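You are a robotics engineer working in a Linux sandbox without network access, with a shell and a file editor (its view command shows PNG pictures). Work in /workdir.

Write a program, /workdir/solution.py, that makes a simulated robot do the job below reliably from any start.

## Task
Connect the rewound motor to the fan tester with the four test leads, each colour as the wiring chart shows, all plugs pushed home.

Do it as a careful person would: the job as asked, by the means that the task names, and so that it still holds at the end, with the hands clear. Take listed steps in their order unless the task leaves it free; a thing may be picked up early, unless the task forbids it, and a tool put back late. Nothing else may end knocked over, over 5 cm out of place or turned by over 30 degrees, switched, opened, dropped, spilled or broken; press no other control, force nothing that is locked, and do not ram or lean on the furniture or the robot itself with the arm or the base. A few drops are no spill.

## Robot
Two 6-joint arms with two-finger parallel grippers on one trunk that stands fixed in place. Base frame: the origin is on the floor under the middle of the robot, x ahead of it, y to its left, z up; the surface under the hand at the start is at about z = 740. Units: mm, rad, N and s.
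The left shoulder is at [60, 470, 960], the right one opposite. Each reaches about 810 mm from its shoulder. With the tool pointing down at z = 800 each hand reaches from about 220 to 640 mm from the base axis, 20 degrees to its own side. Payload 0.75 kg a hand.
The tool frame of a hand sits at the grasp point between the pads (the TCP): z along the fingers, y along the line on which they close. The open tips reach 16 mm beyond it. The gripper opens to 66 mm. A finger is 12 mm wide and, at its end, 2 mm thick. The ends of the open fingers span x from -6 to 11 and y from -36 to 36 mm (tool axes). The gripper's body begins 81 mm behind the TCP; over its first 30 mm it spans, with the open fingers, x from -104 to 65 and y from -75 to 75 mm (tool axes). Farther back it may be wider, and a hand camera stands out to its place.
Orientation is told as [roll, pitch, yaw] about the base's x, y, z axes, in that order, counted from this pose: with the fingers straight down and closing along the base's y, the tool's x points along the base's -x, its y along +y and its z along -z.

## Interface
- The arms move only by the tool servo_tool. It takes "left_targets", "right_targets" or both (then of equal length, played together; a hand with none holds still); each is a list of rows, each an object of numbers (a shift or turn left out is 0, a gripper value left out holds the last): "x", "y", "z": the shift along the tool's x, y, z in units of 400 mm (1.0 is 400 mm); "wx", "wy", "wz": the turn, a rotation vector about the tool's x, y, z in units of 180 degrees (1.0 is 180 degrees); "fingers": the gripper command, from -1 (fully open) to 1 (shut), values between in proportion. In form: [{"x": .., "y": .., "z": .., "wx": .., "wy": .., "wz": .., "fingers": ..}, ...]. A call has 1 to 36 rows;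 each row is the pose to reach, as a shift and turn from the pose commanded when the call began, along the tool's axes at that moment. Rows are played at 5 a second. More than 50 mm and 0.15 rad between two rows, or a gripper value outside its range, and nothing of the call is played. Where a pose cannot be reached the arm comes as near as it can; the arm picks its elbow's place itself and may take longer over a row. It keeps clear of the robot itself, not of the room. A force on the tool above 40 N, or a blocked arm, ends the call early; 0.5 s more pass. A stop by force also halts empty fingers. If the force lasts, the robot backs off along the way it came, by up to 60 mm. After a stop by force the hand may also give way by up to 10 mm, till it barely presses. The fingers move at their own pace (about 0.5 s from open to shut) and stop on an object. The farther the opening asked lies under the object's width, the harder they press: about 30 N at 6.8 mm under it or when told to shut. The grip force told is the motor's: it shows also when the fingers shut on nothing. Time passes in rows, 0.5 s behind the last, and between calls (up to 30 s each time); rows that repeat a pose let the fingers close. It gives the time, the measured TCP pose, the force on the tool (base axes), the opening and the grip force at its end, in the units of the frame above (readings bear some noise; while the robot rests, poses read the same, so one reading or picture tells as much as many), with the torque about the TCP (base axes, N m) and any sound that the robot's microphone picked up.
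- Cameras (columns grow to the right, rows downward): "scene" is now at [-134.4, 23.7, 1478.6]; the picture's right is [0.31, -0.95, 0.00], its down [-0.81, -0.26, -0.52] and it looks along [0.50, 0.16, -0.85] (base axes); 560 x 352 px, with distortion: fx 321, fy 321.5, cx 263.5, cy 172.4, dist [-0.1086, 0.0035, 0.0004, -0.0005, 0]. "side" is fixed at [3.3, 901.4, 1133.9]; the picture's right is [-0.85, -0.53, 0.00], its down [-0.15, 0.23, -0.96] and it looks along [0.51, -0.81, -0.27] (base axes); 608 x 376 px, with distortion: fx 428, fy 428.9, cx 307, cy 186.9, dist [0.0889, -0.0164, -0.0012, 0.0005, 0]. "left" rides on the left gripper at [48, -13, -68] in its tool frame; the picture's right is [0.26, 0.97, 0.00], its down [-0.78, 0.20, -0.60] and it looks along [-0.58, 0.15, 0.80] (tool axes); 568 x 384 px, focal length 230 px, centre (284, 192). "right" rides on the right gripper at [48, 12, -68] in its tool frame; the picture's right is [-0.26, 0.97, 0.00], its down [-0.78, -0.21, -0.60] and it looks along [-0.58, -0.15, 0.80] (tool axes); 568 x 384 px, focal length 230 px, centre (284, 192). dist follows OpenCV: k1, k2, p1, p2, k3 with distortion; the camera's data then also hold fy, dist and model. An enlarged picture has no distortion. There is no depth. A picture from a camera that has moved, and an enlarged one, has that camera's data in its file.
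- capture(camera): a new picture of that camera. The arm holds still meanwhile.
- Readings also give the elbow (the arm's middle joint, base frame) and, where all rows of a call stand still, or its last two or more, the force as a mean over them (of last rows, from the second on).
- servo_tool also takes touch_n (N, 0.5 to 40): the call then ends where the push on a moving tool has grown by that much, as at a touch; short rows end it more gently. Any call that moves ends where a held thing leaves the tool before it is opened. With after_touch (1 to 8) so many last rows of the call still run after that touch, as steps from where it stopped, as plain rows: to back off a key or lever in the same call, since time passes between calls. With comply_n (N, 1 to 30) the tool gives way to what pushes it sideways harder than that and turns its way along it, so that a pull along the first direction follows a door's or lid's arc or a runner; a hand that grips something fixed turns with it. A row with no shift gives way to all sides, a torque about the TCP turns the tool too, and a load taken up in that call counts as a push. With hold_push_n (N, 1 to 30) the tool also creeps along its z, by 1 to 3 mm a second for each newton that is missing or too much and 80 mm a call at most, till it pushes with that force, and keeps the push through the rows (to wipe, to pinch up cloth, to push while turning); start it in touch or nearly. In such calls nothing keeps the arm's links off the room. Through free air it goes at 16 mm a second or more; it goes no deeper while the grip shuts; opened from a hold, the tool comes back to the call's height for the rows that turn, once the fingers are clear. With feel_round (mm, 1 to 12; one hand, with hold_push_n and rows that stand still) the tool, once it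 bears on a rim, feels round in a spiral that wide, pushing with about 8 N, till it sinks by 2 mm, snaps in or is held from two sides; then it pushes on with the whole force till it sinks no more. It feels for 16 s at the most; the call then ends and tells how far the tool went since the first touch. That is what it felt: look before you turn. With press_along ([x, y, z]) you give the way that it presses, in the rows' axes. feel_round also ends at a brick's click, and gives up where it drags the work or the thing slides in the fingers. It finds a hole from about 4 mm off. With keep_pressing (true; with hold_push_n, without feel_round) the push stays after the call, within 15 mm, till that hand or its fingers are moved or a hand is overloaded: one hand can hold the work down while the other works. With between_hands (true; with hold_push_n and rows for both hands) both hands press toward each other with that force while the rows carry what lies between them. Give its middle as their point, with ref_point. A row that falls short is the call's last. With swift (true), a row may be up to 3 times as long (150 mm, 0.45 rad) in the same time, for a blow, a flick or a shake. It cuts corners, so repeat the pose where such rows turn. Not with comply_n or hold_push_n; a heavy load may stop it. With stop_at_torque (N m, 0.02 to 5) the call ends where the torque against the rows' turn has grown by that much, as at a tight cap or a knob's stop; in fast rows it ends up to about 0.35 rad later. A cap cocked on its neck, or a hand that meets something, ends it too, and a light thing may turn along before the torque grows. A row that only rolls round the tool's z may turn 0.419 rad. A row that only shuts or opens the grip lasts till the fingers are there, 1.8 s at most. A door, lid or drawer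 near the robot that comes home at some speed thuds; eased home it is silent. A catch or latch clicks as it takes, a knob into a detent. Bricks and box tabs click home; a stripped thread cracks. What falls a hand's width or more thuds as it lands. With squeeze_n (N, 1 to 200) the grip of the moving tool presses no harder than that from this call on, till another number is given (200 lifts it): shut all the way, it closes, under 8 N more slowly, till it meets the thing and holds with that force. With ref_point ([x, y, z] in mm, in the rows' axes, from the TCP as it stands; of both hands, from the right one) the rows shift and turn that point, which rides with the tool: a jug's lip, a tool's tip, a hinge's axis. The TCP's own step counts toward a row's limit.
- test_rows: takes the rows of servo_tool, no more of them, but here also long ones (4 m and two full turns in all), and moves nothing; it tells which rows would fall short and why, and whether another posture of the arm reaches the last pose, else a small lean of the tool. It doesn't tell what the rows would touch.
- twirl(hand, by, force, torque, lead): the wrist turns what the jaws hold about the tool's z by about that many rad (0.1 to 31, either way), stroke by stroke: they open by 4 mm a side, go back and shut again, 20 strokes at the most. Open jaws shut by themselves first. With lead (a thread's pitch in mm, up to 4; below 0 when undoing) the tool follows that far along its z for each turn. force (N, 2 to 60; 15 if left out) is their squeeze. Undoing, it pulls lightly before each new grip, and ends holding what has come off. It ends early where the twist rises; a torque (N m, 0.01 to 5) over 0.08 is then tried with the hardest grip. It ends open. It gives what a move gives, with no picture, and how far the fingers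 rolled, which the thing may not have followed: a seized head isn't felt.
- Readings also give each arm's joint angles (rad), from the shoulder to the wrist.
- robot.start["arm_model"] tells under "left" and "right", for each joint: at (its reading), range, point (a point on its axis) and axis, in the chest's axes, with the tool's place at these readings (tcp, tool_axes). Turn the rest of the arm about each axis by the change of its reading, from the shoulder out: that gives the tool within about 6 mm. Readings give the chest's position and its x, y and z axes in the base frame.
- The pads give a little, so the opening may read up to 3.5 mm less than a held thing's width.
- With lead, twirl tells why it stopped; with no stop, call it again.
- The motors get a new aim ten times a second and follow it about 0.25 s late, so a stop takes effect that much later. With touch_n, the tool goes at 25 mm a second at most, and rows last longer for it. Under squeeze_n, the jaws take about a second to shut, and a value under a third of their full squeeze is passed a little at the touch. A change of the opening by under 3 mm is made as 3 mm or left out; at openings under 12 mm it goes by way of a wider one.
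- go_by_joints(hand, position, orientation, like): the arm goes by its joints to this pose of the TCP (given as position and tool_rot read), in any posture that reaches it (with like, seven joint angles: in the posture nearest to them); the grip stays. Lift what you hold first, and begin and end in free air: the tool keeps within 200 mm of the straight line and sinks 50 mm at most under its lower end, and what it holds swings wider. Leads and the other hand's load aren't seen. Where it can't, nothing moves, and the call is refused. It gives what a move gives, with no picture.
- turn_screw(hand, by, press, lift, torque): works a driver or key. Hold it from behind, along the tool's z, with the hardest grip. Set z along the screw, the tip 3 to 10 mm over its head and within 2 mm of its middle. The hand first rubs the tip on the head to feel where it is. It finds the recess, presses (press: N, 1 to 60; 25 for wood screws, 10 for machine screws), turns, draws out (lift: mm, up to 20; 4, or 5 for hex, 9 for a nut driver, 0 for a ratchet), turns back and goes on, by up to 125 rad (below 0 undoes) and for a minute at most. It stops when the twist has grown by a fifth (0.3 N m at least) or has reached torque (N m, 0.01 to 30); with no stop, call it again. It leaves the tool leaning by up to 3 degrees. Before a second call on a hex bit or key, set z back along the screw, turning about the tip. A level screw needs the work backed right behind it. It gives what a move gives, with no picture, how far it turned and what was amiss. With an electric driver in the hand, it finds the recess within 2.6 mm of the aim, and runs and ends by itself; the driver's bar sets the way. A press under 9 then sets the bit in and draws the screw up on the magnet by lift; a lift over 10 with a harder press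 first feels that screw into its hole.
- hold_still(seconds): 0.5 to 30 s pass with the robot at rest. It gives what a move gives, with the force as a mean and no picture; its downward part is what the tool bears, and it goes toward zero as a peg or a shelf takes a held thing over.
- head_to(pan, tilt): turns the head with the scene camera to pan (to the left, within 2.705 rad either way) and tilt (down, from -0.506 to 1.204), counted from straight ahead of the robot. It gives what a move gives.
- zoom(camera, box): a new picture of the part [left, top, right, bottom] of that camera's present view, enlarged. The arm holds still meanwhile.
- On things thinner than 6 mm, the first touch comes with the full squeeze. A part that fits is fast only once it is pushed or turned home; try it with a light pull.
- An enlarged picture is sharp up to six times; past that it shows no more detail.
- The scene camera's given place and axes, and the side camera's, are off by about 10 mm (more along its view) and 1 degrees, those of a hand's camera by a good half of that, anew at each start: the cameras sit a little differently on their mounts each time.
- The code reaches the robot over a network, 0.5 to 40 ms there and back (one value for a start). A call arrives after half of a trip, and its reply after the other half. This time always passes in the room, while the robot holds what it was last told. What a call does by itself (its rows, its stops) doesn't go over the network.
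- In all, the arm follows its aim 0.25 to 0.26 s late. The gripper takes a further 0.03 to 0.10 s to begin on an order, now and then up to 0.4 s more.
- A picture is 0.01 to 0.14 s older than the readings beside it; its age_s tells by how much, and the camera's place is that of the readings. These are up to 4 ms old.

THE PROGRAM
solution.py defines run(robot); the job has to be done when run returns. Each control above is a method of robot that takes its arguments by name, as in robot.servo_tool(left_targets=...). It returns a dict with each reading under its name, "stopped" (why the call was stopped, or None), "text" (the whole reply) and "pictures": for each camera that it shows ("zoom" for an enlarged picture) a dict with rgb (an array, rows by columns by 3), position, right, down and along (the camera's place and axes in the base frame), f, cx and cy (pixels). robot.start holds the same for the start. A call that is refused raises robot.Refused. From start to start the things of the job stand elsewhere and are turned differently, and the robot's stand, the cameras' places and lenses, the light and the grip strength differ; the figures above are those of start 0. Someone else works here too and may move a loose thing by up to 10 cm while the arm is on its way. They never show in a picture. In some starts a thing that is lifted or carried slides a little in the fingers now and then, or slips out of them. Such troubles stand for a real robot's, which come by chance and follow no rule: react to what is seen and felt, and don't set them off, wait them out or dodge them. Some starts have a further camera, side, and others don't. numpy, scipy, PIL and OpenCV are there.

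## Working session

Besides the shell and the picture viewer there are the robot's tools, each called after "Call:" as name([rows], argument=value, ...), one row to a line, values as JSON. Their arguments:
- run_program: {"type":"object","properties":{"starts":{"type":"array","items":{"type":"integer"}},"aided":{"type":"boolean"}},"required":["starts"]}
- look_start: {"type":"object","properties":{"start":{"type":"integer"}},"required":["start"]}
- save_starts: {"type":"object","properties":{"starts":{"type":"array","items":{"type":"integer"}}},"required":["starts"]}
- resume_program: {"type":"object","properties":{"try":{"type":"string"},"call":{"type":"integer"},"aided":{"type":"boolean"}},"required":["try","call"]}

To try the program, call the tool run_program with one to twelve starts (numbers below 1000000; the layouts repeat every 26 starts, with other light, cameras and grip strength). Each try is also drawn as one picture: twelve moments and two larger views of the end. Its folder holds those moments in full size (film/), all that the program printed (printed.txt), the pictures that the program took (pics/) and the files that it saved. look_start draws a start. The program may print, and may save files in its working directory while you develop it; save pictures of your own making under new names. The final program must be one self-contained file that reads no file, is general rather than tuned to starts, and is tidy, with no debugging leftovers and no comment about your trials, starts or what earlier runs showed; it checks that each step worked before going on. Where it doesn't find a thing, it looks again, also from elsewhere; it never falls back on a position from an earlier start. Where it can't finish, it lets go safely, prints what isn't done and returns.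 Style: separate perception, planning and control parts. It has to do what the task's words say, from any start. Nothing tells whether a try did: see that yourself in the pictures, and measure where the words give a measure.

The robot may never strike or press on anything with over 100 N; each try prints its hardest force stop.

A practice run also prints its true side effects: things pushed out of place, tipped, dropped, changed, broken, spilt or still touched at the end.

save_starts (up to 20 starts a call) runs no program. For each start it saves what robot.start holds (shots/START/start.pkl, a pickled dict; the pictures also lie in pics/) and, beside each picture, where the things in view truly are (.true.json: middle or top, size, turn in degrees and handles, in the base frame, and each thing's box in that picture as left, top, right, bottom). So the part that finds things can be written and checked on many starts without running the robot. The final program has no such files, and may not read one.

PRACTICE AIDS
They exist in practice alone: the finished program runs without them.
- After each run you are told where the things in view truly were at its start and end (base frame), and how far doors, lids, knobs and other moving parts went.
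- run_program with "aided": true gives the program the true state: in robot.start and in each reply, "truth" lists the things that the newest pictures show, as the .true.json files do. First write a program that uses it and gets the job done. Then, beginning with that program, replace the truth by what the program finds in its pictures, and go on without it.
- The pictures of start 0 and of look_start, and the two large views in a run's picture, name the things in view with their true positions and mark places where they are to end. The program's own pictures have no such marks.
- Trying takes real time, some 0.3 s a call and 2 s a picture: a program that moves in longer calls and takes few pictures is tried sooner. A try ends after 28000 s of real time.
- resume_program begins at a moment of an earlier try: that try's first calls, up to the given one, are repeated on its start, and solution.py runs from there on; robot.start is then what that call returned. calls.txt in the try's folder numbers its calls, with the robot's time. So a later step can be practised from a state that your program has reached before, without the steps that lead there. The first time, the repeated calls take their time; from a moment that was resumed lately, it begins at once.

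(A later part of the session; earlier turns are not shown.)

```bash
cd /workdir/dev; cat src/c_plug.py
```

```text
# =================================================================================================
# Perception: plugs
# =================================================================================================

# Weights of red, green and blue that make each plug stand out from wood, shadow and panels.
CONTRAST = {"black": (-2, 0, 1), "red": (1, -2, 0), "yellow": (0, 1, -2), "blue": (-1.3, 0, 1)}


def against_wood(view):
    """The logarithms of each pixel's red, green and blue over those of the bench top about it."""
    logs = np.log(blurred(view.rgb, 0.8) + 4)
    coarse = logs[::4, ::4]
    warm, cool = coarse[..., 0] - coarse[..., 1], coarse[..., 2] - coarse[..., 1]
    woody = (warm > 0.08) & (warm < 0.55) & (cool < -0.08) & (cool > -0.6) & (coarse[..., 1] > np.log(45))
    woody &= view.clear[::4, ::4] > 0
    usual = np.median(coarse[woody], 0) if woody.sum() > 100 else np.log((140, 108, 82))
    weight = np.float32(woody & (np.ptp(coarse - usual, axis=2) < 0.25))
    near = blurred(np.float32(coarse - usual) * weight[..., None], 10) / (blurred(weight, 10)[..., None] + 0.05)
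    return logs - usual - cv2.resize(near, view.size.tolist())


def colour_mask(view, colour):
    """From 0 to 1: how surely each pixel shows a plug of this colour, even in a highlight, or "wood"."""
    logs = against_wood(view)
    red, blue, light = logs[..., 0] - logs[..., 1], logs[..., 2] - logs[..., 1], logs[..., 1]
    factors = {
        "red": [(red, 0.3, 0.6), (logs[..., 0], -0.9, -0.6)],
        "yellow": [(blue + red - 0.5 * light.clip(0), -0.35, -0.6), (blue, 0.0, -0.12), (red, 0.45, 0.25),
                   (light, -0.9, -0.6)],
        "blue": [(blue, 0.35, 0.6), (red, -0.25, -0.42)],
        "black": [(blue - red, 0.05, 0.2), (light + 2 * red, -0.3, -0.65), (blue - red, 1.1, 0.8)],
        "wood": [(np.hypot(red, blue), 0.3, 0.2), (light, -1.1, -0.8)],
    }[colour]
    return (np.prod([ramp(*factor) for factor in factors], 0) * view.clear).astype(np.float32)


def other_leads(view, colour):
    """From 0 to 1: how surely each pixel shows a lead of another colour than this."""
    masks = {name: colour_mask(view, name) for name in COLOURS}
    masks["black"] *= 1 if colour == "black" else ramp(against_wood(view)[..., 1], -0.3, -0.6)
    own = masks.pop(colour)
    return np.max(list(masks.values()), 0) * (1 - own)


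def plug_match(view, mask, places, headings):
    """How well a plug lying at each of the places with each of the headings explains the mask."""
    sight = places.mean(0) - view.camera.position
    smear = sight[:2] / abs(sight[2]) * BODY_WIDTH / 2
    body = grid(np.linspace(-13, 13, 7), (-5, 0, 5))
    sleeve, pin = grid((-19, -22, -25), (0,)), grid((22, 26), (0,))
    cord = grid((-34, -42), np.arange(-9, 10, 3))
    scores = np.empty((len(places), len(headings)))
    for index, heading in enumerate(headings):
        axes = turn("z", heading)[:, :2]
        ahead, aside = np.abs(smear @ axes[:2]) + (BODY_LENGTH / 2 + 2.5, BODY_WIDTH / 2 + 2.5)
        border = np.r_[grid(np.linspace(-12, 12, 5), (-aside, aside)), grid((ahead,), (-5, 5))]

        def seen(pattern):
            return view.warp(mask, places[:, None] + pattern @ axes.T)

        tail = seen(cord).reshape(len(places), 2, -1).max(2).mean(1)
        scores[:, index] = (seen(body).mean(1) - seen(border).mean(1)
                            + 0.15 * (seen(sleeve).mean(1) + tail) - 0.1 * seen(pin).mean(1))
    return scores


def align_plug(view, mask, guess, reach, swing):
    """The level pose within a reach and a swing of a guess that best explains the mask: (score, pose)."""
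    place, heading = guess.position, guess.heading
    for shifts, turns in ((np.arange(-reach, reach + 1, 3.0), np.arange(-swing, swing + 1, 12.0)),
                          (np.arange(-3, 3.1, 1.0), np.arange(-10, 11, 2.5))):
        near, headings = place + grid(shifts, shifts, (0,)), heading + turns * DEG
        scores = ndimage.uniform_filter1d(plug_match(view, mask, near, headings), 3, axis=1, mode="nearest")
        at, angle = np.unravel_index(scores.argmax(), scores.shape)
        place, heading = near[at], headings[angle]
    return scores.max(), level_pose(*place, wrapped(heading))


def find_plugs(view, colour, centre, extent):
    """Plugs of this colour on the bench within the extent about a centre, as (score, pose)."""
    mask, wood = colour_mask(view, colour), colour_mask(view, "wood")
    xs, ys = (np.arange(c - e, c + e, 1.5) for c, e in zip(centre, extent))
    places = grid(xs, ys, (PLUG_Z,)).reshape(len(xs), len(ys), 3)
    top = view.warp(mask, places)
    blobs = (blurred(top, 3.0) - blurred(top, 10.0)) * (blurred(view.warp(wood, places), 12.0) > 0.2)
    peaks = np.argwhere((blobs == ndimage.maximum_filter(blobs, 17)) & (blobs > 0.3))
    plugs = []
    for peak in sorted(map(tuple, peaks), key=lambda at: -blobs[at])[:14]:
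        score, pose = align_plug(view, mask, Pose(places[peak]), 9, 180)
        whole = view.warp(view.clear, pose @ grid((-16, 0, 16), (-7, 7), (0,))).min() > 0.9
        flanks = view.warp(wood, pose @ grid(np.arange(-15, 16, 5), (-22, -17, 17, 22), (0,)))
        if whole and flanks.mean() > 0.3:
            plugs.append((score, pose))
    return best_apart(plugs)


def best_apart(plugs, least_score=0.7):
    """The scored plugs that are good enough, best first, without repeats."""
    kept = []
    for score, pose in sorted(plugs, key=lambda plug: -plug[0]):
        if score > least_score and all(np.linalg.norm(pose.position - p.position) > 40 for _, p in kept):
            kept.append((score, pose))
    return kept


def plug_contrast(view, colour):
    """An image in which a plug of this colour is lighter than what lies about it."""
    return blurred(view.rgb @ np.float32(CONTRAST[colour]), 0.8)


def fit_plug(view, image, guess, spread, reaches, flanks=True):
    """Fit a plug's body and cable sleeve to a close view, with or without the lower edges of its flanks."""
    near_end = np.sign((guess.inverse @ view.camera.position)[0])

    def outline(pose):
        edges = []
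        for part, others in ((PLUG_BODY, (PLUG_PIN, PLUG_SLEEVE, PLUG_CORD)), (PLUG_SLEEVE, (PLUG_BODY, PLUG_CORD))):
            points, normals = convex_outline(view, pose, part, 0.5)
            covered = sum(view.silhouette(pose @ other, 0.5) for other in others)
            free = sample(covered, view.project(pose @ points)) < 0.1
            if part is PLUG_BODY and not flanks:
                free &= (points[:, 2] > BODY_WIDTH / 2 - 2.5) | (points[:, 0] * near_end > BODY_LENGTH / 2 - 1.4)
            edges.append(Edges(view, image, points[free], normals[free], 12.0))
        return edges

    return fit_outline(outline, guess, spread, reaches)


def best_fit(fits, enough=0.85):
    """The best of the fits; those after one that is good enough are not worked out."""
    tried = []
    for fit in fits:
        tried.append(fit)
        if fit.share > enough and fit.count > 45:
            break
    return max(tried, key=lambda fit: fit.count * fit.share)


def fit_lying_plug(view, colour, guess, spread, reach=15):
    """Fit a plug that lies within a reach of a guess. It may be propped up or rolled by a cord.

    A black plug differs from its shadow by hue alone, and its flanks mirror the bench.
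    """
    image = plug_contrast(view, colour)
    if colour == "black":
        image = image / 2 + np.log(blurred(view.rgb, 0.9) + 6) @ np.float32((-150, 0, 150))
    _, aligned = align_plug(view, colour_mask(view, colour), guess, reach, 12)
    nearer = unit(view.camera.position - aligned.position)
    shifted = [(aligned.shifted(step * nearer) @ Pose(shift), spread)
               for step in (0, 8) for shift in grid((0, -5, 5), (0, -4, 4), (0,))]
    propped = [(aligned @ Pose(axes=turn("yx", pitch, roll)), np.maximum(spread, (0, 0, 0, 0.3, 0.1, 0)))
               for pitch, roll in grid((0, -0.2, 0.2), (0, -0.4, 0.4, 0.78))]
    starts = [(guess, spread)] + shifted + propped
    return best_fit(fit_plug(view, image, *start, (4, 2, 1, 1), colour != "black") for start in starts)


def unrolled(plug):
    """A plug's pose without its roll about the pin."""
    return Pose(plug.position, turn("zy", plug.heading, -np.arcsin(plug.axes[2, 0])))


def lies_reversed(view, colour, plug):
    """Whether the nearer end of a fitted plug shows the pin in place of the sleeve, or the other way round."""
    end = np.sign((plug.inverse @ view.camera.position)[0])
    across = unrolled(plug) @ grid((23 * end, 24 * end), np.arange(-6, 6.1, 0.5), (0,))
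    width = 12.5 * view.warp(colour_mask(view, colour), across).mean()
    unhidden = view.warp(view.clear * (1 - other_leads(view, colour)), across[:, None]).mean()
    log("direction", end, width, unhidden)  #DBG
    return width > 5 if end > 0 else width < 2 and unhidden > 0.7


def lies_under_cord(view, colour, plug):
    """Whether another lead lies across a fitted plug's body."""
    top = unrolled(plug) @ grid(np.arange(-13, 14), np.arange(-3, 4), (BODY_WIDTH / 2,))
    cover = view.warp(other_leads(view, colour), top).sum()
    log("cover", cover)  #DBG
    return cover > 15


def fit_held_plug(view, colour, held):
    """Fit the plug between the fingers, allowing for a slide. Poses are in the tool frame."""
    image = plug_contrast(view, colour)
    slides = [(0, 0, 0), (-5, 0, 0), (5, 0, 0), (0, -3, 0), (0, 3, 0), (0, 0, -0.2), (0, 0, 0.2), (10, 0, 0), (-10, 0, 0)]
    best = best_fit(fit_plug(view, image, view.tool @ held.stepped((ahead, 0, up, 0, pitch, 0)),
                             (3, 0.3, 3, 0.005, 0.04, 0.005), (2.5, 1.5, 1, 1)) for ahead, up, pitch in slides)
    return Fit(view.tool.inverse @ best.pose, best.share, best.count)


def hide_plug(view, pose):
    for part in (PLUG_BODY, PLUG_PIN, PLUG_SLEEVE):
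        view.hide(pose @ part, 0.5)
```

```bash
cd /workdir/dev; cat src/d_panel.py src/e_chart.py src/h_kin.py
```

```text
# =================================================================================================
# Perception: socket panels
# =================================================================================================

@dataclass
class Panel:
    """An instrument's socket panel: its pose, its print, and the colours plugged in, by socket.

    proud holds the sockets whose plugs have not snapped home yet.
    """
    name: str
    pose: Pose
    pattern: np.ndarray
    words: np.ndarray
    plugs: dict = field(default_factory=dict)
    proud: set = field(default_factory=set)


def facing(face, socket, roll, gap, above=0.0):
    """The pose of a plug that points at a socket with its tip this gap before a panel's face."""
    return face @ Pose((-PIN_TIP - gap, SOCKET_Y[socket], above), turn("x", roll))


def hide_standing_plugs(view, face, sockets):
    for socket in sockets:
        view.hide(face @ grid((-44, 0), SOCKET_Y[socket] + np.array((-8, 8)), (-8, 8)), 0.5)


def shows_plug(view, face, socket, colour):
    """Whether a plug of this colour stands in the socket."""
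    top = facing(face, socket, 0.0, -PIN_LENGTH) @ grid(np.arange(-12, 13, 3), (-3, 0, 3), (BODY_WIDTH / 2,))
    log("inspect", colour, view.warp(colour_mask(view, colour), top).mean())  #DBG
    return view.warp(colour_mask(view, colour), top).mean() > 0.3


def circle(radius, count):
    """Points of a circle on a panel's face, about its origin."""
    angle = np.linspace(0, 2 * np.pi, count, endpoint=False)
    return radius * np.stack([0 * angle, np.cos(angle), np.sin(angle)], 1)


def find_socket_rows(view, centre, extent):
    """Rows of four sockets (dark holes amid even, light rings) near a place, as (score, pose)."""
    light = np.log(blurred(view.rgb[..., 0], 0.7) + 4)
    xs, ys = (np.arange(c - e, c + e, 1.0) for c, e in zip(centre, extent))
    places = grid(xs, ys, (SOCKET_Z,)).reshape(len(xs), len(ys), 3)
    ring = np.stack([view.warp(light, places + point) for point in circle(6.5, 10)])
    holes = np.clip(2 * ring.min(0) - ring.max(0) - view.warp(light, places), 0, 0.5)
    holes = ndimage.maximum_filter(holes * (view.warp(view.clear, places) > 0.9), 3)
    headings = np.arange(-50, 50.1, 1.0) * DEG
    scores = np.zeros((len(headings),) + holes.shape, np.float32)
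    for score, heading in zip(scores, headings):
        for y in SOCKET_Y:
            shift = np.array([[1, 0, -y * np.cos(heading)], [0, 1, y * np.sin(heading)]])
            score += cv2.warpAffine(holes, shift, holes.shape[::-1]) / 2
    scores, rows = ndimage.uniform_filter(scores, 3), []
    for _ in range(2):
        angle, i, j = np.unravel_index(scores.argmax(), scores.shape)
        rows.append((scores[angle, i, j], level_pose(*places[i, j], headings[angle])))
        scores[:, np.linalg.norm(places - places[i, j], axis=2) < 170] = 0
    return best_apart(rows, 0.8)


def face_points(ys, zs):
    """Points of a panel's face as the rows and columns of a picture taken from the front."""
    return np.stack(np.broadcast_arrays(0.0, ys[None, ::-1], zs[::-1, None]), -1)


def face_pattern(view, pose, margin=(0, 0)):
    """The print about the sockets, 1 mm a pixel and freed of shading, and where it can be seen."""
    aside, up = margin
    pixels = view.project(pose @ face_points(np.arange(-95.0 - aside, 96 + aside), np.arange(-15.0 - up, 33 + up)))
    seen = (sample(view.clear, pixels) > 0.9).astype(np.float32)
    light = np.sqrt(sample(view.rgb[..., 0], pixels)) * seen
    fine, coarse = (blurred(light, sigma) / (blurred(seen, sigma) + 1e-3) for sigma in (1.2, 5.0))
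    return (fine - coarse) * seen, seen


def match_face(view, panel, guess, reach):
    """Where a panel's print shows within reach (aside, up) of a guess, or nearer or farther: (correlation, pose)."""
    pattern, weight = panel.pattern.copy(), np.ones_like(panel.pattern)
    for socket in panel.plugs:
        column = int(95 - SOCKET_Y[socket])
        pattern[22:, column - 16:column + 17] = weight[22:, column - 16:column + 17] = 0

    def best_at(depth, roll):
        pose = guess @ Pose((-depth * (guess.inverse @ view.camera.position)[0], 0, 0), turn("x", roll * DEG))
        image, seen = face_pattern(view, pose, reach)
        product, shown, power = (cv2.matchTemplate(first, second, cv2.TM_CCORR) for first, second in (
            (image, pattern), (seen, pattern ** 2), (image ** 2, weight)))
        scores = product / np.sqrt(np.maximum(shown, 0.5 * (pattern ** 2).sum()) * np.maximum(power, 1.0))
        row, column = np.unravel_index(scores.argmax(), scores.shape)
        return scores.max(), pose @ Pose((0, reach[0] - column, reach[1] - row)), depth, roll

    best = (0.0, guess, 0.0, 0.0)
    for depths, rolls in ((np.arange(-0.3, 0.31, 0.05), np.arange(-12, 13, 4)), ((-0.02, 0, 0.02), (-1.5, 0, 1.5))):
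        best = max((best_at(*trial) for trial in grid(depths, rolls) + best[2:]), key=lambda match: match[0])
    return best[:2]


def fit_sockets(views, guess, spread, reaches, prior=None):
    """Fit a panel's pose to its rings and holes, in views taken from one camera pose."""
    lights = [blurred(view.rgb[..., 0], 0.7) for view in views]

    def outline(pose):
        edges = []
        for radius, count, sign, step in ((RING_RADIUS, 48, 1, 5.0), (HOLE_RADIUS, 20, -1, 20.0)):
            outward = np.tile(circle(1.0, count), (4, 1))
            points = radius * outward + np.repeat(grid((0,), SOCKET_Y, (0,)), count, 0)
            for view, light in zip(views, lights):
                normals = outline_normals(view, pose, points, np.cross((1, 0, 0), outward), outward)
                edges.append(Edges(view, sign * light, points, normals, step))
        return edges

    return fit_outline(outline, guess, spread, reaches, prior)


def row_slip(view, panel, face):
    """How far aside of this pose, by whole sockets, a panel's words are read; None if none is read."""
    ranked = sorted(((socket_words(view, face @ Pose((0, slip, 0))) * panel.words).sum(1).max(), slip)
                    for slip in SOCKET_PITCH * np.arange(-2, 3))
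    (second, _), (best, slip) = ranked[-2:]
    log("words", best, second, slip)  #DBG
    return slip if best > max(0.92, second + 0.06) else None


def locate_sockets(view, panel, guess):
    """A panel near a guess in a hand's view: (pose, likeness of its print, whether its words bear that out)."""
    likeness, face = match_face(view, panel, guess, (100, 44))
    for _ in range(2):
        bare = copy.copy(view)
        hide_standing_plugs(bare, face, panel.plugs)
        fit = fit_sockets([bare], face, (20, 20, 20, 0.1, 0.1, 0.1), (3, 2, 1, 1), guess)
        dbg(view, "high", ringpts(fit.pose))  #DBG
        log("lookout", likeness, fmt(guess.step_to(fit.pose)), fit.share, fit.count)  #DBG
        face = fit.pose if fit.share > 0.4 else face
        slip = row_slip(view, panel, face)
        if not slip:
            break
        face = face @ Pose((0, slip, 0))
    return face, likeness, slip == 0


def stood_on_bench(view, face):
    """The upright pose, at the sockets' known height, that shows them where this pose does."""
    ends = view.on_plane(view.project(face @ grid((0,), SOCKET_Y[::3], (0,))), Pose((0, 0, SOCKET_Z)), 2)
    across = ends[0] - ends[1]
    return level_pose(*ends.mean(0)[:2], SOCKET_Z, np.arctan2(-across[0], across[1]))


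def fit_upright(view, guess):
    """Fit the pose of a panel that stands on the bench to a view from afar."""
    return stood_on_bench(view, fit_sockets([view], guess, (3, 3, 0.3, 0.003, 0.003, 0.05), (2, 1, 1)).pose)


def follow_panel(view, panel):
    """A panel's pose in a view from afar. It is the old one unless the words show it elsewhere."""
    for swing in (0, 15, -15, 28, -28):
        likeness, face = match_face(view, panel, panel.pose @ Pose(axes=turn("z", swing * DEG)), (115, 50))
        face = stood_on_bench(view, face)
        moved = panel.pose.step_to(face)
        log("track", panel.name, swing, likeness, fmt(moved))  #DBG
        if likeness > 0.45 and np.linalg.norm(moved[:3]) < 4 and abs(moved[5]) < 2 * DEG:
            break
        if likeness > 0.55:
            bare = copy.copy(view)
            hide_standing_plugs(bare, face, panel.plugs)
            face = fit_upright(bare, face)
            slip = row_slip(view, panel, face)
            if slip is not None:
                return face @ Pose((0, slip, 0))
    return panel.pose


def describe_panel(view, face):
    """The panel at this pose. The motor's is dark and the tester's light."""
    ring, ground = (np.median(view.warp(view.rgb[..., 1], face @ circle(radius, 12) + face.axes[:, 1] * 23))
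                    for radius in (6.5, 15.0))
    name = "motor" if ground < 0.5 * ring else "tester"
    return Panel(name, face, face_pattern(view, face)[0], socket_words(view, face))

# =================================================================================================
# Perception: the wiring chart
# =================================================================================================

def ink_colour(passed):
    """The name of an ink that lets this share of the paper's red, green and blue through."""
    red, green, blue = passed
    if max(passed) - min(passed) < 0.15:
        return "black"
    return "blue" if blue > red else "yellow" if green - blue > red - green else "red"


def find_chart_bars(view, middle):
    """The chart's coloured bars about an upright plane through a point, or None.

    Returns each colour's left and right end in that plane, which need not be the board's own.
    """
    plane = Pose(middle) @ face_points(np.arange(-560.0, 561), np.arange(-200.0, 261))
    image = blurred(view.warp(view.rgb, plane), 0.8)
    paper = cv2.morphologyEx(image, cv2.MORPH_CLOSE, np.ones((45, 1))) + 1
    passed = image / paper
    ink = (passed.min(2) < 0.68) & (paper.min(2) > 0.6 * paper.max(2)) & (paper.min(2) > 60)
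    labels, _ = ndimage.label(ndimage.binary_opening(ink, np.ones((5, 21))))
    bars = {colour: [] for colour in COLOURS}
    for index, (_, span) in enumerate(ndimage.find_objects(labels), 1):
        if 130 < span.stop - span.start < 300:
            rows, columns = np.nonzero(labels == index)
            line = np.polyfit(columns, rows, 1)
            if np.std(rows - np.polyval(line, columns)) < 4.5:
                ends = [plane[0, x] - (0, 0, np.polyval(line, x)) for x in (span.start, span.stop - 1)]
                bars[ink_colour(np.median(passed[rows, columns], 0))].append(np.array(ends))

    def unevenness(stack):
        steps = np.diff(sorted(stack, key=lambda bar: bar[0, 2]), axis=0)
        return np.abs(steps - steps.mean(0)).max()

    stack = min(itertools.product(*bars.values()), key=unevenness, default=None)
    return dict(zip(COLOURS, stack)) if stack and unevenness(stack) < 12 else None


def word_shape(patch):
    """The word amid a patch, brought to a standard place and size."""
    ink = np.abs(patch - np.median(np.r_[patch[0], patch[-1], patch[:, 0], patch[:, -1]]))
    strength = np.percentile(ink, 97) + 1e-3
    labels, _ = ndimage.label(ink > 0.45 * strength)
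    rim = np.r_[labels[0], labels[-1], labels[:, 0], labels[:, -1], 0]
    rows, columns = np.nonzero(~np.isin(labels, rim))
    if len(rows) < 20:
        return np.zeros(48 * 24)
    places = grid(np.linspace(-2.1, 2.1, 48), np.linspace(-2.0, 2.0, 24))
    places = places * (columns.std(), rows.std()) + (columns.mean(), rows.mean())
    shape = blurred(sample(ink.astype(np.float32), places).reshape(48, 24), 1.0).ravel()
    return unit(shape - shape.mean())


def chart_words(view, bars, end):
    """The shapes of the words at the left (0) or right (1) ends of the bars, in COLOURS' order."""
    rows = sorted(COLOURS, key=lambda colour: -bars[colour][0, 2])
    ends = view.project(np.concatenate([bars[colour] for colour in rows]))
    to_picture = cv2.findHomography(grid(range(4), (0, 1)), ends)[0]
    box = grid(np.linspace(-0.345, 0.345, 48), np.linspace(-0.195, 0.195, 86)).reshape(48, 86, 2)
    boxes = [box + (rows.index(colour), 1.235 if end else -0.235) for colour in COLOURS]
    return np.array([word_shape(sample(view.rgb[..., 1], cv2.perspectiveTransform(box, to_picture)))
                     for box in boxes])


def socket_words(view, pose):
    """The shapes of the words printed above a panel's sockets."""
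    patch = face_points(np.arange(-22, 22, 0.4), np.arange(11, 32, 0.4))
    return np.array([word_shape(view.warp(view.rgb[..., 1], pose @ (patch + (0, y, 0)))) for y in SOCKET_Y])


def match_words(on_chart, on_panel):
    """Each colour's socket by the likeness of the words, or None if that is in doubt."""
    likeness = on_chart @ on_panel.T
    ranked = sorted((likeness[range(4), order].sum(), order) for order in itertools.permutations(range(4)))
    (second, _), (best, order) = ranked[-2:]
    return dict(zip(COLOURS, order)) if best > 2.2 and best - second > 0.15 else None

# =================================================================================================
# Planning: the arms' kinematics
# =================================================================================================

SHOULDERS = {side: np.array([60.0, 470.0 * sign, 960.0]) for side, sign in SIDES.items()}
UPPER_ARM, FOREARM, HAND_LENGTH = 305.8, 300.0, 200.0
JOINT_SLACK = np.array([0.008, 0.028, 0.02, 0.022, 0.012, 0.03])
JOINT_FRICTION = np.array([0.003, 0.012, 0.007, 0.0055, 0.008, 0.0045])  # as the bend that it holds
JOINT_STIFFNESS = np.array([60e3, 250e3, 270e3, 25e3, 70e3, 10e3])  # N mm to a radian

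# The usual errors: of the joints' readings, of the head's view of the bench, of a panel's pose as a hand sees it.
OFFSET_SPREAD = np.array([1.4, 1.4, 1.2, 4.0, 1.5, 1.2]) * DEG
HEAD_SPREAD = 20.0
SIGHTING_SPREAD = np.array([1.5, 1.5, 1.5, 0.4 * DEG, 3 * DEG, 0.6 * DEG])


def joint_angles(side, pose):
    """Waist, upper arm's lean, elbow, forearm roll, wrist bend and wrist roll for a tool pose.

    Where the wrist lies out of reach, the arm is told as stretched toward it.
    """
    x, y, z = pose.position - HAND_LENGTH * pose.axes[:, 2] - SHOULDERS[side]
    span, waist, slope = np.linalg.norm((x, y, z)), np.arctan2(y, x), np.arctan2(np.hypot(x, y), z)
    raised, dropped = (np.arccos(np.clip((a * a + span * span - b * b) / (2 * a * span), -1, 1))
                       for a, b in ((UPPER_ARM, FOREARM), (FOREARM, UPPER_ARM)))
    hand = turn("zy", waist, slope + dropped).T @ pose.axes
    return np.array([waist, slope - raised, raised + dropped, np.arctan2(hand[1, 2], hand[0, 2]),
                     np.arccos(np.clip(hand[2, 2], -1, 1)), np.arctan2(hand[2, 1], -hand[2, 0])])


def arm_frames(side, joints):
    """The poses of elbow, wrist and tool at these joint angles."""
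    waist, lean, elbow, *hand = joints
    upper = Pose(SHOULDERS[side], turn("zy", waist, lean)) @ Pose((0, 0, UPPER_ARM), turn("y", elbow))
    wrist = upper @ Pose((0, 0, FOREARM), turn("zyz", *hand))
    return upper, wrist, wrist @ Pose((0, 0, HAND_LENGTH))


def offset_pose(side, pose, offsets):
    """Where a tool pose comes to lie when the joints are turned by these offsets."""
    joints = joint_angles(side, pose)
    return pose @ arm_frames(side, joints)[2].inverse @ arm_frames(side, joints + offsets)[2]


def jacobian(side, pose):
    """How the tool's position and its turn about the base's axes change with each joint."""
    joints = joint_angles(side, pose)
    here = arm_frames(side, joints)[2]
    steps = np.array([here.step_to(arm_frames(side, joints + nudge)[2]) for nudge in np.eye(6) * 1e-5]) / 1e-5
    return np.r_[here.axes @ steps.T[:3], here.axes @ steps.T[3:]]


@dataclass
class Sighting:
    """A panel's pose as the head saw it and, in the tool frame, as a hand did at this reading."""
    side: str
    reading: Pose
    by_head: Pose
    by_hand: Pose


def fit_offsets(sightings):
    """The offsets of the joints' readings, by side, and the head camera's shift that make sightings agree.

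    Each hand sights one panel, which the head may have put a little wrong on top of that shift.
    """
    spread = np.r_[OFFSET_SPREAD, 3, 3, 0, 0, 0, DEG]

    def unpack(values):
        offsets, errors = np.hsplit(values[2:].reshape(2, -1) * spread, 2)
        return dict(zip(SIDES, offsets)), np.r_[values[:2] * HEAD_SPREAD, 0], dict(zip(SIDES, errors))

    def misses(values):
        offsets, shift, errors = unpack(values)
        return np.concatenate([values] + [
            (offset_pose(s.side, s.reading, offsets[s.side]) @ s.by_hand).step_to(
                s.by_head.shifted(shift).stepped(errors[s.side])) / SIGHTING_SPREAD for s in sightings])

    return unpack(least_squares(misses, np.zeros(2 + 2 * len(spread)), loss="soft_l1", f_scale=2.0).x)[:2]
```

```bash
cd /workdir/dev; cat src/i_plan.py
```

```text
# =================================================================================================
# Planning: grasps, approaches and routes
# =================================================================================================

TILTS = np.array([20, 25, 30, 15, 35]) * DEG
ROLLS = np.arange(-40, 41, 5) * DEG
SKEWS = np.array([0, -15, 15, -30, 30]) * DEG
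WRIGGLES = np.array([12, 7, 4]) * DEG
SOCKET_OPENING = 24.0
LAYOVER_COST, TOW_COST = 25.0, 10.0
PIN_HANDLE = 28.0


@dataclass
class Box:
    """An obstacle, by its lowest and highest corner in a pose's frame."""
    pose: Pose
    low: tuple
    high: tuple

    @property
    def corners(self):
        return self.pose @ grid(*zip(self.low, self.high))

    def distance(self, points):
        """How near the points come; below 0 if one is inside."""
        local = self.pose.inverse @ points
        beyond = np.maximum(self.low - local, local - self.high)
        return (np.linalg.norm(np.maximum(beyond, 0), axis=-1) + np.minimum(beyond.max(-1), 0)).min()


ROBOT_DECK = Box(Pose(), (-400, -700, 0), (172, 700, 833))


def obstacles(panels, but=None):
    """The robot's deck, the instruments and the plugs in them, but for one given as (instrument, socket)."""
    boxes, foot = [ROBOT_DECK], BENCH_Z - SOCKET_Z
    for panel in panels:
        boxes += [Box(panel.pose, (near, -half, foot), (far, half, foot + top))
                  for near, far, half, top in INSTRUMENT_BLOCKS[panel.name]]
        boxes += [Box(panel.pose, (-42, SOCKET_Y[k] - 7, -7), (0, SOCKET_Y[k] + 7, 7))
                  for k in panel.plugs if (panel.name, k) != but]
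    return boxes


def block(low, high):
    """Points that fill a box, about 14 mm apart."""
    return grid(*[np.linspace(a, b, int((b - a) / 14) + 2) for a, b in zip(low, high)])


def hand_points(side):
    """Points that fill the fingers, and the rest of a hand with its cameras, in the tool frame."""
    fingers = [finger_corners(sign, SOCKET_OPENING, back) for sign in (1, -1) for back in range(15, 100, 14)]
    camera = Pose((48, -13 * SIDES[side], -68), turn("y", -37 * DEG))
    body = [block((-36, -76, -112), (36, 76, -81)), block((-104, -24, -140), (65, 24, -94)),
            block((-32, -32, -225), (32, 32, -112)), camera @ block((-22, -26, -28), (22, 26, 2))]
    return np.concatenate(fingers), np.concatenate(body)


HAND_POINTS = {side: hand_points(side) for side in SIDES}


def clearance(side, tool, boxes, doubt=0.0):
    """How far the hand and forearm keep from the boxes and from what lies on the bench.

    The fingers, which the camera guides, count as farther off than they are, and the rest as
    nearer by the doubt.
    """
    elbow, wrist, _ = arm_frames(side, joint_angles(side, tool))
    forearm = np.linspace(wrist.position, elbow.position, 12)
    fingers, body = (tool @ points for points in HAND_POINTS[side])
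    gaps = [(box.distance(fingers) + 6, box.distance(body) - doubt, box.distance(forearm) - 35) for box in boxes]
    return min(body[:, 2].min() - BENCH_Z - 6, np.min(gaps))


def strain(side, tool):
    """0 for a pose well within the arm's joint ranges, rising to infinity at their ends."""
    waist, lean, elbow, forearm_roll, bend, wrist_roll = joint_angles(side, tool)
    room = np.array([elbow - 0.33, 1.36 - lean, 2.8 - elbow, bend - 0.15, 2.15 - bend,
                     2.4 - abs(forearm_roll), 2.98 - abs(wrist_roll), 1.9 - abs(waist)])
    return np.inf if room.min() < 0 else (ramp(room, 0.3, 0) ** 2).sum() * 3


def risk(side, tools, boxes, doubt=0.0):
    """The cost of working at these tool poses: infinite if one can't be reached or collides."""
    cost, gap = max(strain(side, tool) for tool in tools), np.inf
    for tool in tools:
        if cost == np.inf or (gap := min(gap, clearance(side, tool, boxes, doubt))) < 5:
            return np.inf
    return cost + 8 * ramp(gap, 26, 5) ** 2


def cheapest(options):
    """Of the (cost, choice) pairs the one with the least cost; (infinity, None) if there is none."""
    return min(options, key=lambda option: option[0], default=(np.inf, None))


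@dataclass
class Grasp:
    """How a hand takes a lying plug: leaning back over the cable (tilt), aside (roll), and askew.

    The fingertips come down this far ahead of the body's middle. A grasp that is towing serves
    only to draw the plug out of a tight place, by its body or by its pin.
    """
    side: str
    tilt: float
    roll: float = 0.0
    skew: float = 0.0
    ahead: float = 0.0
    towing: bool = False

    @property
    def by_pin(self):
        return self.ahead > BODY_LENGTH / 2

    @property
    def opening(self):
        skew, roll = np.abs(np.sin((self.skew, self.roll)))
        return 16 + 10 * skew if self.by_pin else 23 + 16 * skew + 7 * roll

    @property
    def rise(self):
        """How much higher the middle between the open fingertips is than the lower one."""
        return self.opening / 2 * abs(np.sin(self.roll))

    @property
    def squared(self):
        """This grasp once the fingers have closed and squared the plug up."""
        return replace(self, roll=self.roll * self.by_pin, skew=np.pi * round(self.skew / np.pi))

    @property
    def held(self):
        """The held plug's pose in the tool frame."""
        return self.squared.tool(Pose()).inverse

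    def tool(self, plug, above=0.0):
        """The tool's pose with the open fingers astride the plug, or this far above that."""
        tips = (self.ahead - 1, 3 * np.sin(self.roll) * np.cos(self.skew), above - 3 + self.rise)
        lean = turn("zxy", self.skew, self.roll, -self.tilt) @ TOOL_DOWN
        return plug.level @ Pose(tips, lean) @ Pose((0, 0, -FINGER_END))

    def standoff(self, plug):
        """The tool's pose for a first look at the plug."""
        return self.tool(plug, 15.0) @ Pose((15, 0, -116))


def plug_roll(plug):
    """How far the plug's uppermost face is rolled out of the level."""
    return wrapped(4 * np.arctan2(plug.axes[2, 1], plug.axes[2, 2])) / 4


def lookout(side, face, socket, roll):
    """The tool's pose from which its camera sees past a held plug to the row of sockets."""
    plug = facing(face, socket, roll, 40.0, 95.0).shifted(face.axes[:, 1] * SIDES[side] * 22)
    return plug @ Grasp(side, 28 * DEG).held.inverse


def overlooks(side):
    """Tool poses, in a panel's frame, from which an empty hand sees it in unlike postures; the safest first."""
    views = ((-10, 0, 0, 35, 125, 160), (-35, 35, 0, 20, 125, 160),
             (-35, -30, -25, 45, 170, 160), (-25, 20, 0, 50, 135, 95))
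    mirror = SIDES[side] * DEG
    return [Pose(axes=turn("z", mirror * round_by))
            @ Pose((-back, SIDES[side] * 20, up), turn("zxy", mirror * yaw, mirror * roll, -tilt * DEG) @ TOOL_DOWN)
            for round_by, yaw, roll, tilt, back, up in views]


@dataclass
class Approach:
    """How far a plug is rolled about its pin at the socket, and how far to each side of that when pushed."""
    roll: float
    wriggle: float


def plan_insertion(side, held, face, socket, boxes):
    """The best way to bring a plug so held into a socket: (cost, approach).

    The farther the line of the push passes from the shoulder, the less hard the arm can push.
    """
    lever = abs((face.inverse @ SHOULDERS[side])[1] - SOCKET_Y[socket])
    rolls, wriggles = grid(ROLLS, WRIGGLES).T
    costs = (rolls / (30 * DEG)) ** 2 + (WRIGGLES[0] - wriggles) / DEG + (max(lever - 450, 0) / 65) ** 2
    options = []
    for cost, roll, wriggle in sorted(zip(costs, rolls, wriggles)):
        if cost < min(cheapest(options)[0], LAYOVER_COST):
            plugs = [facing(face, socket, roll + swing, -PIN_LENGTH - 2) for swing in (-wriggle, wriggle)]
            tools = [plug @ held.inverse for plug in (*plugs, facing(face, socket, roll, 15))]
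            cost += risk(side, [*tools, lookout(side, face, socket, roll)], boxes)
            options.append((cost, Approach(roll, wriggle)))
    return cheapest(options)


def plan_grasp(plain, plug, boxes):
    """The best way to take a lying plug by rolling and skewing a plain grasp: (cost, grasp).

    Fingers that are rolled too far would close on the body's edges, or over the pin.
    """
    rolls, skews = grid(ROLLS, SKEWS).T
    awry = np.abs(0.55 * rolls if plain.by_pin else rolls * np.cos(plain.skew) - plug_roll(plug))
    costs = (awry / (14 * DEG)) ** 2 + (rolls / (28 * DEG)) ** 2 + (skews / (14 * DEG)) ** 2
    options = []
    for cost, roll, skew in sorted(zip(np.where(awry < 21 * DEG, costs, np.inf), rolls, skews)):
        if cost < cheapest(options)[0]:
            grasp = replace(plain, roll=roll, skew=plain.skew + skew)
            tools = [grasp.tool(plug), grasp.tool(plug, 30), grasp.tool(plug, 60), grasp.standoff(plug)]
            options.append((cost + risk(grasp.side, tools, boxes, doubt=11.0), grasp))
    return cheapest(options)


def plan_connection(plug, face, socket, boxes, failed=()):
    """The best grasp with which a lying plug can be brought into a socket: (cost, grasp).

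    A grasp from which the plug has to be laid down again on its way costs LAYOVER_COST more.
    """
    options = []
    for tilt, side in itertools.product(TILTS, SIDES):
        cost = ((tilt - TILTS[0]) / (8 * DEG)) ** 2 + 4 * sum((g.side, g.tilt) == (side, tilt) for g in failed)
        cost += min(plan_insertion(side, Grasp(side, tilt).held, face, socket, boxes)[0], LAYOVER_COST)
        if cost < cheapest(options)[0]:
            grasp_cost, grasp = plan_grasp(Grasp(side, tilt), plug, boxes)
            options.append((cost + grasp_cost, grasp))
    return cheapest(options)


def plan_tow(plug, boxes, failed=(), covered=False):
    """The best grasp, of the body or the pin and from either end, for towing a plug: (cost, grasp).

    Fingers at the pin lean away from the body. They alone can take a plug that lies under a cord.
    """
    ways = [] if covered else [(0, tilt, skew) for tilt in (15, 35, 0) for skew in (0, 180)]
    ways += [(PIN_HANDLE, 15, 180), (PIN_HANDLE, -15, 0), (PIN_HANDLE, 30, 180), (PIN_HANDLE, -30, 0)]
    options = []
    for (ahead, tilt, skew), side in itertools.product(ways, SIDES):
        plain = Grasp(side, tilt * DEG, 0.0, skew * DEG, ahead, towing=True)
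        cost = 2 * plain.by_pin + sum(2 * (g.ahead == ahead) + 3 * ((g.side, g.tilt) == (side, plain.tilt)) for g in failed)
        if cost < cheapest(options)[0]:
            grasp_cost, grasp = plan_grasp(plain, plug, boxes)
            options.append((cost + grasp_cost, grasp))
    return cheapest(options)


def plan_regrasp(face, socket, boxes, failed=()):
    """The best way to take a plug that stands in a socket: (cost, (grasp, approach))."""
    options = []
    for tilt, side in itertools.product(TILTS, SIDES):
        cost, approach = plan_insertion(side, Grasp(side, tilt).held, face, socket, boxes)
        cost += ((tilt - TILTS[0]) / (8 * DEG)) ** 2 + 3 * sum(g.side == side for g in failed)
        options.append((cost, (Grasp(side, tilt), approach)))
    return cheapest(options)


def plan_pickup(plug, face, socket, boxes, failed, covered=False):
    """The grasp for a lying plug, or None.

    A plug that lies too tight or under a cord, or that withstands other tries, is towed.
    """
    cost, grasp = plan_connection(plug, face, socket, boxes, failed)
    excess = cost - min(plan_regrasp(face, socket, boxes)[0], LAYOVER_COST)
    if len(failed) in ((0, 1, 3) if covered else (2, 4)):
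        excess = np.inf
    if excess > TOW_COST:
        tow_cost, tow = plan_tow(plug, boxes, failed, covered)
        if tow_cost + TOW_COST < excess:
            return tow
    return grasp if cost < np.inf else None


def plan_lift(grasp, tool, plug, boxes):
    """Tool poses that lift a plug. If there is room, its free end is first drawn out from under any cord."""
    drawn = plug.level.axes[:, 0] * (45 if grasp.by_pin else -28)
    for shifts in ([(0, 0, 8), drawn + (0, 0, 10), drawn + (0, 0, 77)], [(0, 0, 32), drawn / 2 + (0, 0, 77)]):
        path = [tool.shifted(shift) for shift in shifts]
        if risk(grasp.side, path[1:], boxes, doubt=11.0) < np.inf:
            return path
    return [tool.shifted((0, 0, 77))]


def plan_layover(side, tool, held, face, socket, boxes, clutter):
    """A place to lay a held plug, from where it can go to its socket; None if there is none.

    clutter(plug) tells from 0 to 1 how much already lies about a place.
    """
    near, present = facing(face, socket, 0.0, 110.0).position, (tool @ held).heading
    headings = (present, *np.array((0, -45, 45, -90, 90)) * DEG)
    places = [level_pose(x, y, PLUG_Z, heading)
              for x, y, heading in grid(np.arange(270, 460, 20), np.arange(-250, 451, 20), headings)]
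    places.sort(key=lambda plug: np.linalg.norm(plug.position - near) + 1200 * clutter(plug)
                + 70 * abs(wrapped(plug.heading - present)))
    free = (plug for plug in places
            if risk(side, [plug.shifted((0, 0, above)) @ held.inverse for above in (0, 50)], boxes, doubt=15.0) < 2)
    least, options = plan_regrasp(face, socket, boxes)[0], []
    for plug in itertools.islice(free, 20):
        options.append((plan_connection(plug, face, socket, boxes)[0], plug))
        if options[-1][0] < least + 3:
            break
    return cheapest(options)[1]


def joint_path(side, poses):
    """Tool poses at short steps while the joints go evenly from each of these poses to the next."""
    path = []
    for first, second in itertools.pairwise(joint_angles(side, pose) for pose in poses):
        count = int(np.abs(second - first) @ (16, 14, 10, 7, 8, 6)) + 1
        path += [arm_frames(side, joints)[2] for joints in np.linspace(first, second, count + 1)[1:]]
    return path


def plan_route(side, start, goal, boxes):
    """Tool poses that lead to a goal round the boxes, by the least detour up and toward the robot."""
    wanted = min(45.0, *(clearance(side, pose, boxes) - 2 for pose in (start, goal)))
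    floor = min(start.position[2], goal.position[2], BENCH_Z + 100) - 5
    detours = grid((0, 60, 130), (0, 60, 130), (0, 60, 120))
    routes = []
    for rise, descent, back in sorted(detours, key=lambda detour: detour @ (1, 1, 1.2)):
        vias = [start.shifted((0, 0, rise)), goal.shifted((0, 0, descent))]
        if back:
            middle = joint_path(side, vias)
            vias.insert(1, middle[len(middle) // 2].shifted((-back, 0, 0)))
        if all(strain(side, via) < np.inf or via.position.tolist() == end.position.tolist()
               for via, end in zip(vias, (start, start, goal) if back else (start, goal))):
            path = joint_path(side, [start, *vias, goal])
            lack = max(max(wanted - clearance(side, pose, boxes), floor - pose.position[2]) for pose in path)
            routes.append((lack, path))
            if lack <= 0:
                break
    return cheapest(routes)[1]
```

```bash
cd /workdir/dev; cat src/m_arm.py
```

```text
# =================================================================================================
# Control: cameras and arms
# =================================================================================================

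class Setback(Exception):
    """A step did not work out."""


class Listener:
    """Passes calls on to the robot, and counts how often a plug is heard to snap home or to pop out."""

    def __init__(self, robot):
        self.robot, self.start, self.heard = robot, robot.start, {"snap": 0, "pop": 0}

    def __getattr__(self, control):
        def call(**arguments):
            try:
                reply = getattr(self.robot, control)(**arguments)
            except self.robot.Refused as refusal:
                raise Setback(f"{control} was refused: {refusal}") from refusal
            for line, sound in itertools.product(reply["text"].splitlines(), self.heard):
                self.heard[sound] += line.startswith("heard") and sound in line
            trace(control, reply)  #DBG
            return reply
        return call


def cube(centre, half):
    return centre + grid(*[(-half, half)] * 3)


def zoom_on(robot, name, present, points):
    """An enlarged picture of the part of a camera's present view that holds the points."""
    pixels = np.clip(present.project(points), 0, present.size)
    low, high = pixels.min(0), pixels.max(0)
    extent = present.size * np.clip(((high - low) / present.size).max(), 1 / 6, 1.0)
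    corner = np.clip((low + high - extent) / 2, 0, present.size - extent)
    return robot.zoom(camera=name, box=[int(v) for v in np.r_[corner, corner + extent]])["pictures"]["zoom"]


class Head:
    """The head with the scene camera. Things truly lie by the shift from where it sees them."""

    def __init__(self, robot):
        self.robot, self.angles, self.present, self.shift = robot, None, None, np.zeros(3)

    def aim(self, pan, tilt):
        if self.angles != (pan, tilt):
            self.robot.head_to(pan=pan, tilt=tilt)
            self.angles, self.present = (pan, tilt), View(self.robot.capture(camera="scene")["pictures"]["scene"])

    def look(self, points):
        """A view enlarged about the points."""
        picture = zoom_on(self.robot, "scene", self.present, points - self.shift)
        return View(picture, View(picture).camera.shifted(self.shift))


class Arm:
    """One arm with its gripper and camera. Every move is counted from the measured pose.

    The joints truly stand a few degrees from their readings, by the offsets.
    """

    def __init__(self, robot, side):
        self.robot, self.side, self.offsets = robot, side, np.zeros(6)
        self.read(robot.start)
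        self.lens = robot.start["pictures"][side]
        self.mount = self.reading.inverse @ View(self.lens).camera

    @property
    def pose(self):
        return offset_pose(self.side, self.reading, self.offsets)

    def read(self, reply):
        axes = Rotation.from_euler("xyz", reply[f"{self.side}_tool_rot"]).as_matrix() @ TOOL_DOWN
        self.reading = Pose(reply[f"{self.side}_position"], axes)
        self.opening = reply[f"{self.side}_grip_width"]
        self.holding = self.opening > 1.0 and reply[f"{self.side}_grip_force"] > 5
        self.force = np.array(reply[f"{self.side}_contact_force"], float)

    def calibrate(self):
        """Find where the hand's camera truly sits, from the open fingers. Tells if that worked."""
        picture = self.robot.capture(camera=self.side)["pictures"][self.side]
        mount, share = calibrate_hand_camera(picture, self.mount, self.opening)
        log("calibrate", self.side, share)  #DBG
        if share > 0.8:
            self.mount = mount
        return share > 0.8

    def look(self, points=None):
        """A view from the hand's camera: all of it, or enlarged about the points."""
        if points is None:
            picture = self.robot.capture(camera=self.side)["pictures"][self.side]
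        else:
            picture = zoom_on(self.robot, self.side, View(self.lens, self.pose @ self.mount), points)
        return View(picture, self.pose @ self.mount, self.pose, self.opening)

    def play(self, poses, opening=None, stride=40.0, **options):
        """Pass through the poses in rows no longer than the stride. Returns why it stopped, or None.

        Rows are shorter where the arm is nearly straight, since a fast elbow reads as a force there.
        """
        poses = [offset_pose(self.side, pose, -self.offsets) for pose in poses]
        while poses:
            rows, last = [], self.reading
            while poses and len(rows) < 36:
                step = last.step_to(poses[0])
                bend = abs(joint_angles(self.side, poses[0])[2] - joint_angles(self.side, last)[2])
                parts = np.ceil(max(np.linalg.norm(step[:3]) / stride, np.linalg.norm(step[3:]) / 0.13, bend / 0.1))
                last = last.stepped(step / parts) if parts > 1 else poses.pop(0)
                row = self.reading.step_to(last) / np.repeat((400, np.pi), 3)
                rows.append(dict(zip(("x", "y", "z", "wx", "wy", "wz"), row.tolist())))
                if opening is not None:
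                    rows[-1]["fingers"] = float(np.clip(1 - opening / 33, -1, 1))
            reply = self.robot.servo_tool(**{f"{self.side}_targets": rows}, **options)
            self.read(reply)
            if reply["stopped"] or (poses and np.linalg.norm(self.reading.step_to(last)[:3]) > 60):
                return reply["stopped"] or "the arm fell short"
        return None

    def go(self, *poses, **options):
        """Pass through the poses in free air."""
        stopped = self.play(poses, **options)
        if stopped:
            raise Setback(f"the {self.side} arm was stopped: {stopped}")

    def settle(self, goal, tolerance, tries=3):
        """Go to a near pose, and nudge the soft joints on till the readings agree with it."""
        for _ in range(tries):
            step = self.pose.step_to(goal)
            if np.linalg.norm(step[:3]) < tolerance and np.linalg.norm(step[3:]) < 0.02:
                break
            self.go(goal, stride=15.0)

    def grip(self, opening, **options):
        return self.play([self.pose] * 4, opening, **options)

    def edge_to(self, goal, onward, point, tolerance, tries=6):
        """Go to a near pose so that every joint comes in from the side that a move onward needs.

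        The joints' friction then holds them all back alike each time, and they go on without slack.
        It is done again till a point of the tool is on its line onward within the tolerance. A miss
        that is left after two tries is half chance, so only half of it is made up for.
        """
        for attempt in range(tries):
            aim = goal if attempt < 2 else goal.stepped(goal.step_to(self.pose) / 2)
            joints = joint_angles(self.side, aim)
            lead = wrapped(joint_angles(self.side, aim.shifted(4 * onward)) - joints)
            run_up = lead + np.where(lead < 0, -1, 1) * JOINT_SLACK
            self.go(*[arm_frames(self.side, joints - part * run_up)[2] for part in (1, 1, 0.5, 0.15, 0)])
            log("  edge", self.pose @ point - goal @ point, goal.step_to(self.pose)[3:] / DEG)  #DBG
            if np.linalg.norm(np.cross(self.pose @ point - goal @ point, onward)) < tolerance:
                break

    def land(self, goal, heights):
        """Come down through these heights over a pose, till the fingers bear lightly on something."""
        free = self.force[2]
        for height in heights:
            stopped = self.play([goal.shifted((0, 0, height))], stride=4.0, touch_n=15)
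            log("  land", height, self.pose.position - goal.position, self.force[2] - free, bool(stopped))  #DBG
            if stopped or self.force[2] - free > 6:
                break
        if self.force[2] - free > 12:
            self.play([self.pose.shifted(-2 * DOWN)])


class Push:
    """A push along a line through a point, from the hand's present pose.

    The joints are soft, so their aims are set ahead by as much as the wanted force bends them,
    and by their friction where they turn back. The readings err, so a point that is held fast
    seems to move as the hand rolls about it; sway holds by how much to a radian, as last felt.
    """

    def __init__(self, arm, direction, point):
        self.arm, self.direction, self.start, self.aim = arm, direction, arm.pose, arm.pose
        self.point, self.roll = arm.pose.inverse @ point, 0.0
        self.joints = joint_angles(arm.side, arm.pose)
        self.lead = self.ways = self.ways_to(arm.pose.shifted(4 * direction))
        self.sway, self.strokes = np.zeros(3), []

    @property
    def shift(self):
        return self.arm.pose @ self.point - self.start @ self.point

    @property
    def travel(self):
        return (self.shift - self.roll * self.sway) @ self.direction

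    def ways_to(self, place):
        return np.sign(wrapped(joint_angles(self.arm.side, place) - self.joints))

    def apply(self, force, travel, roll=None):
        """Push with this force from so far along the line, and so far rolled about it.

        Returns why the arm was stopped, or None.
        """
        arm, pivot, roll = self.arm, Pose(self.start @ self.point), self.roll if roll is None else roll
        step = np.r_[travel * self.direction + roll * self.sway, roll * self.direction]
        place = pivot.stepped(step) @ pivot.inverse @ self.start
        if roll != self.roll:
            self.ways = self.ways_to(place)
        self.joints, self.roll = joint_angles(arm.side, place), roll
        wrench = force * np.r_[self.direction, np.cross(place.axes @ self.point, self.direction)]
        ahead = jacobian(arm.side, place).T @ wrench / JOINT_STIFFNESS + JOINT_FRICTION * (self.ways - self.lead)
        aim = arm_frames(arm.side, self.joints + ahead)[2]
        change, self.aim = self.aim.inverse @ aim, aim
        return arm.play([arm.pose @ change])

    def stroke(self, force, roll):
        """Roll over to this angle while pushing, and feel the sway. Returns why the arm was stopped, or None."""
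        self.strokes = self.strokes or [np.r_[self.roll, self.shift]]
        stopped = self.apply(force, self.travel, roll)
        self.strokes.append(np.r_[roll, self.shift])
        if len(self.strokes) > 2:
            zigzag = np.diff(self.strokes[-3:], 2, axis=0)[0]
            self.sway = np.clip(zigzag[1:] / zigzag[0], -35, 35)
        return stopped
```

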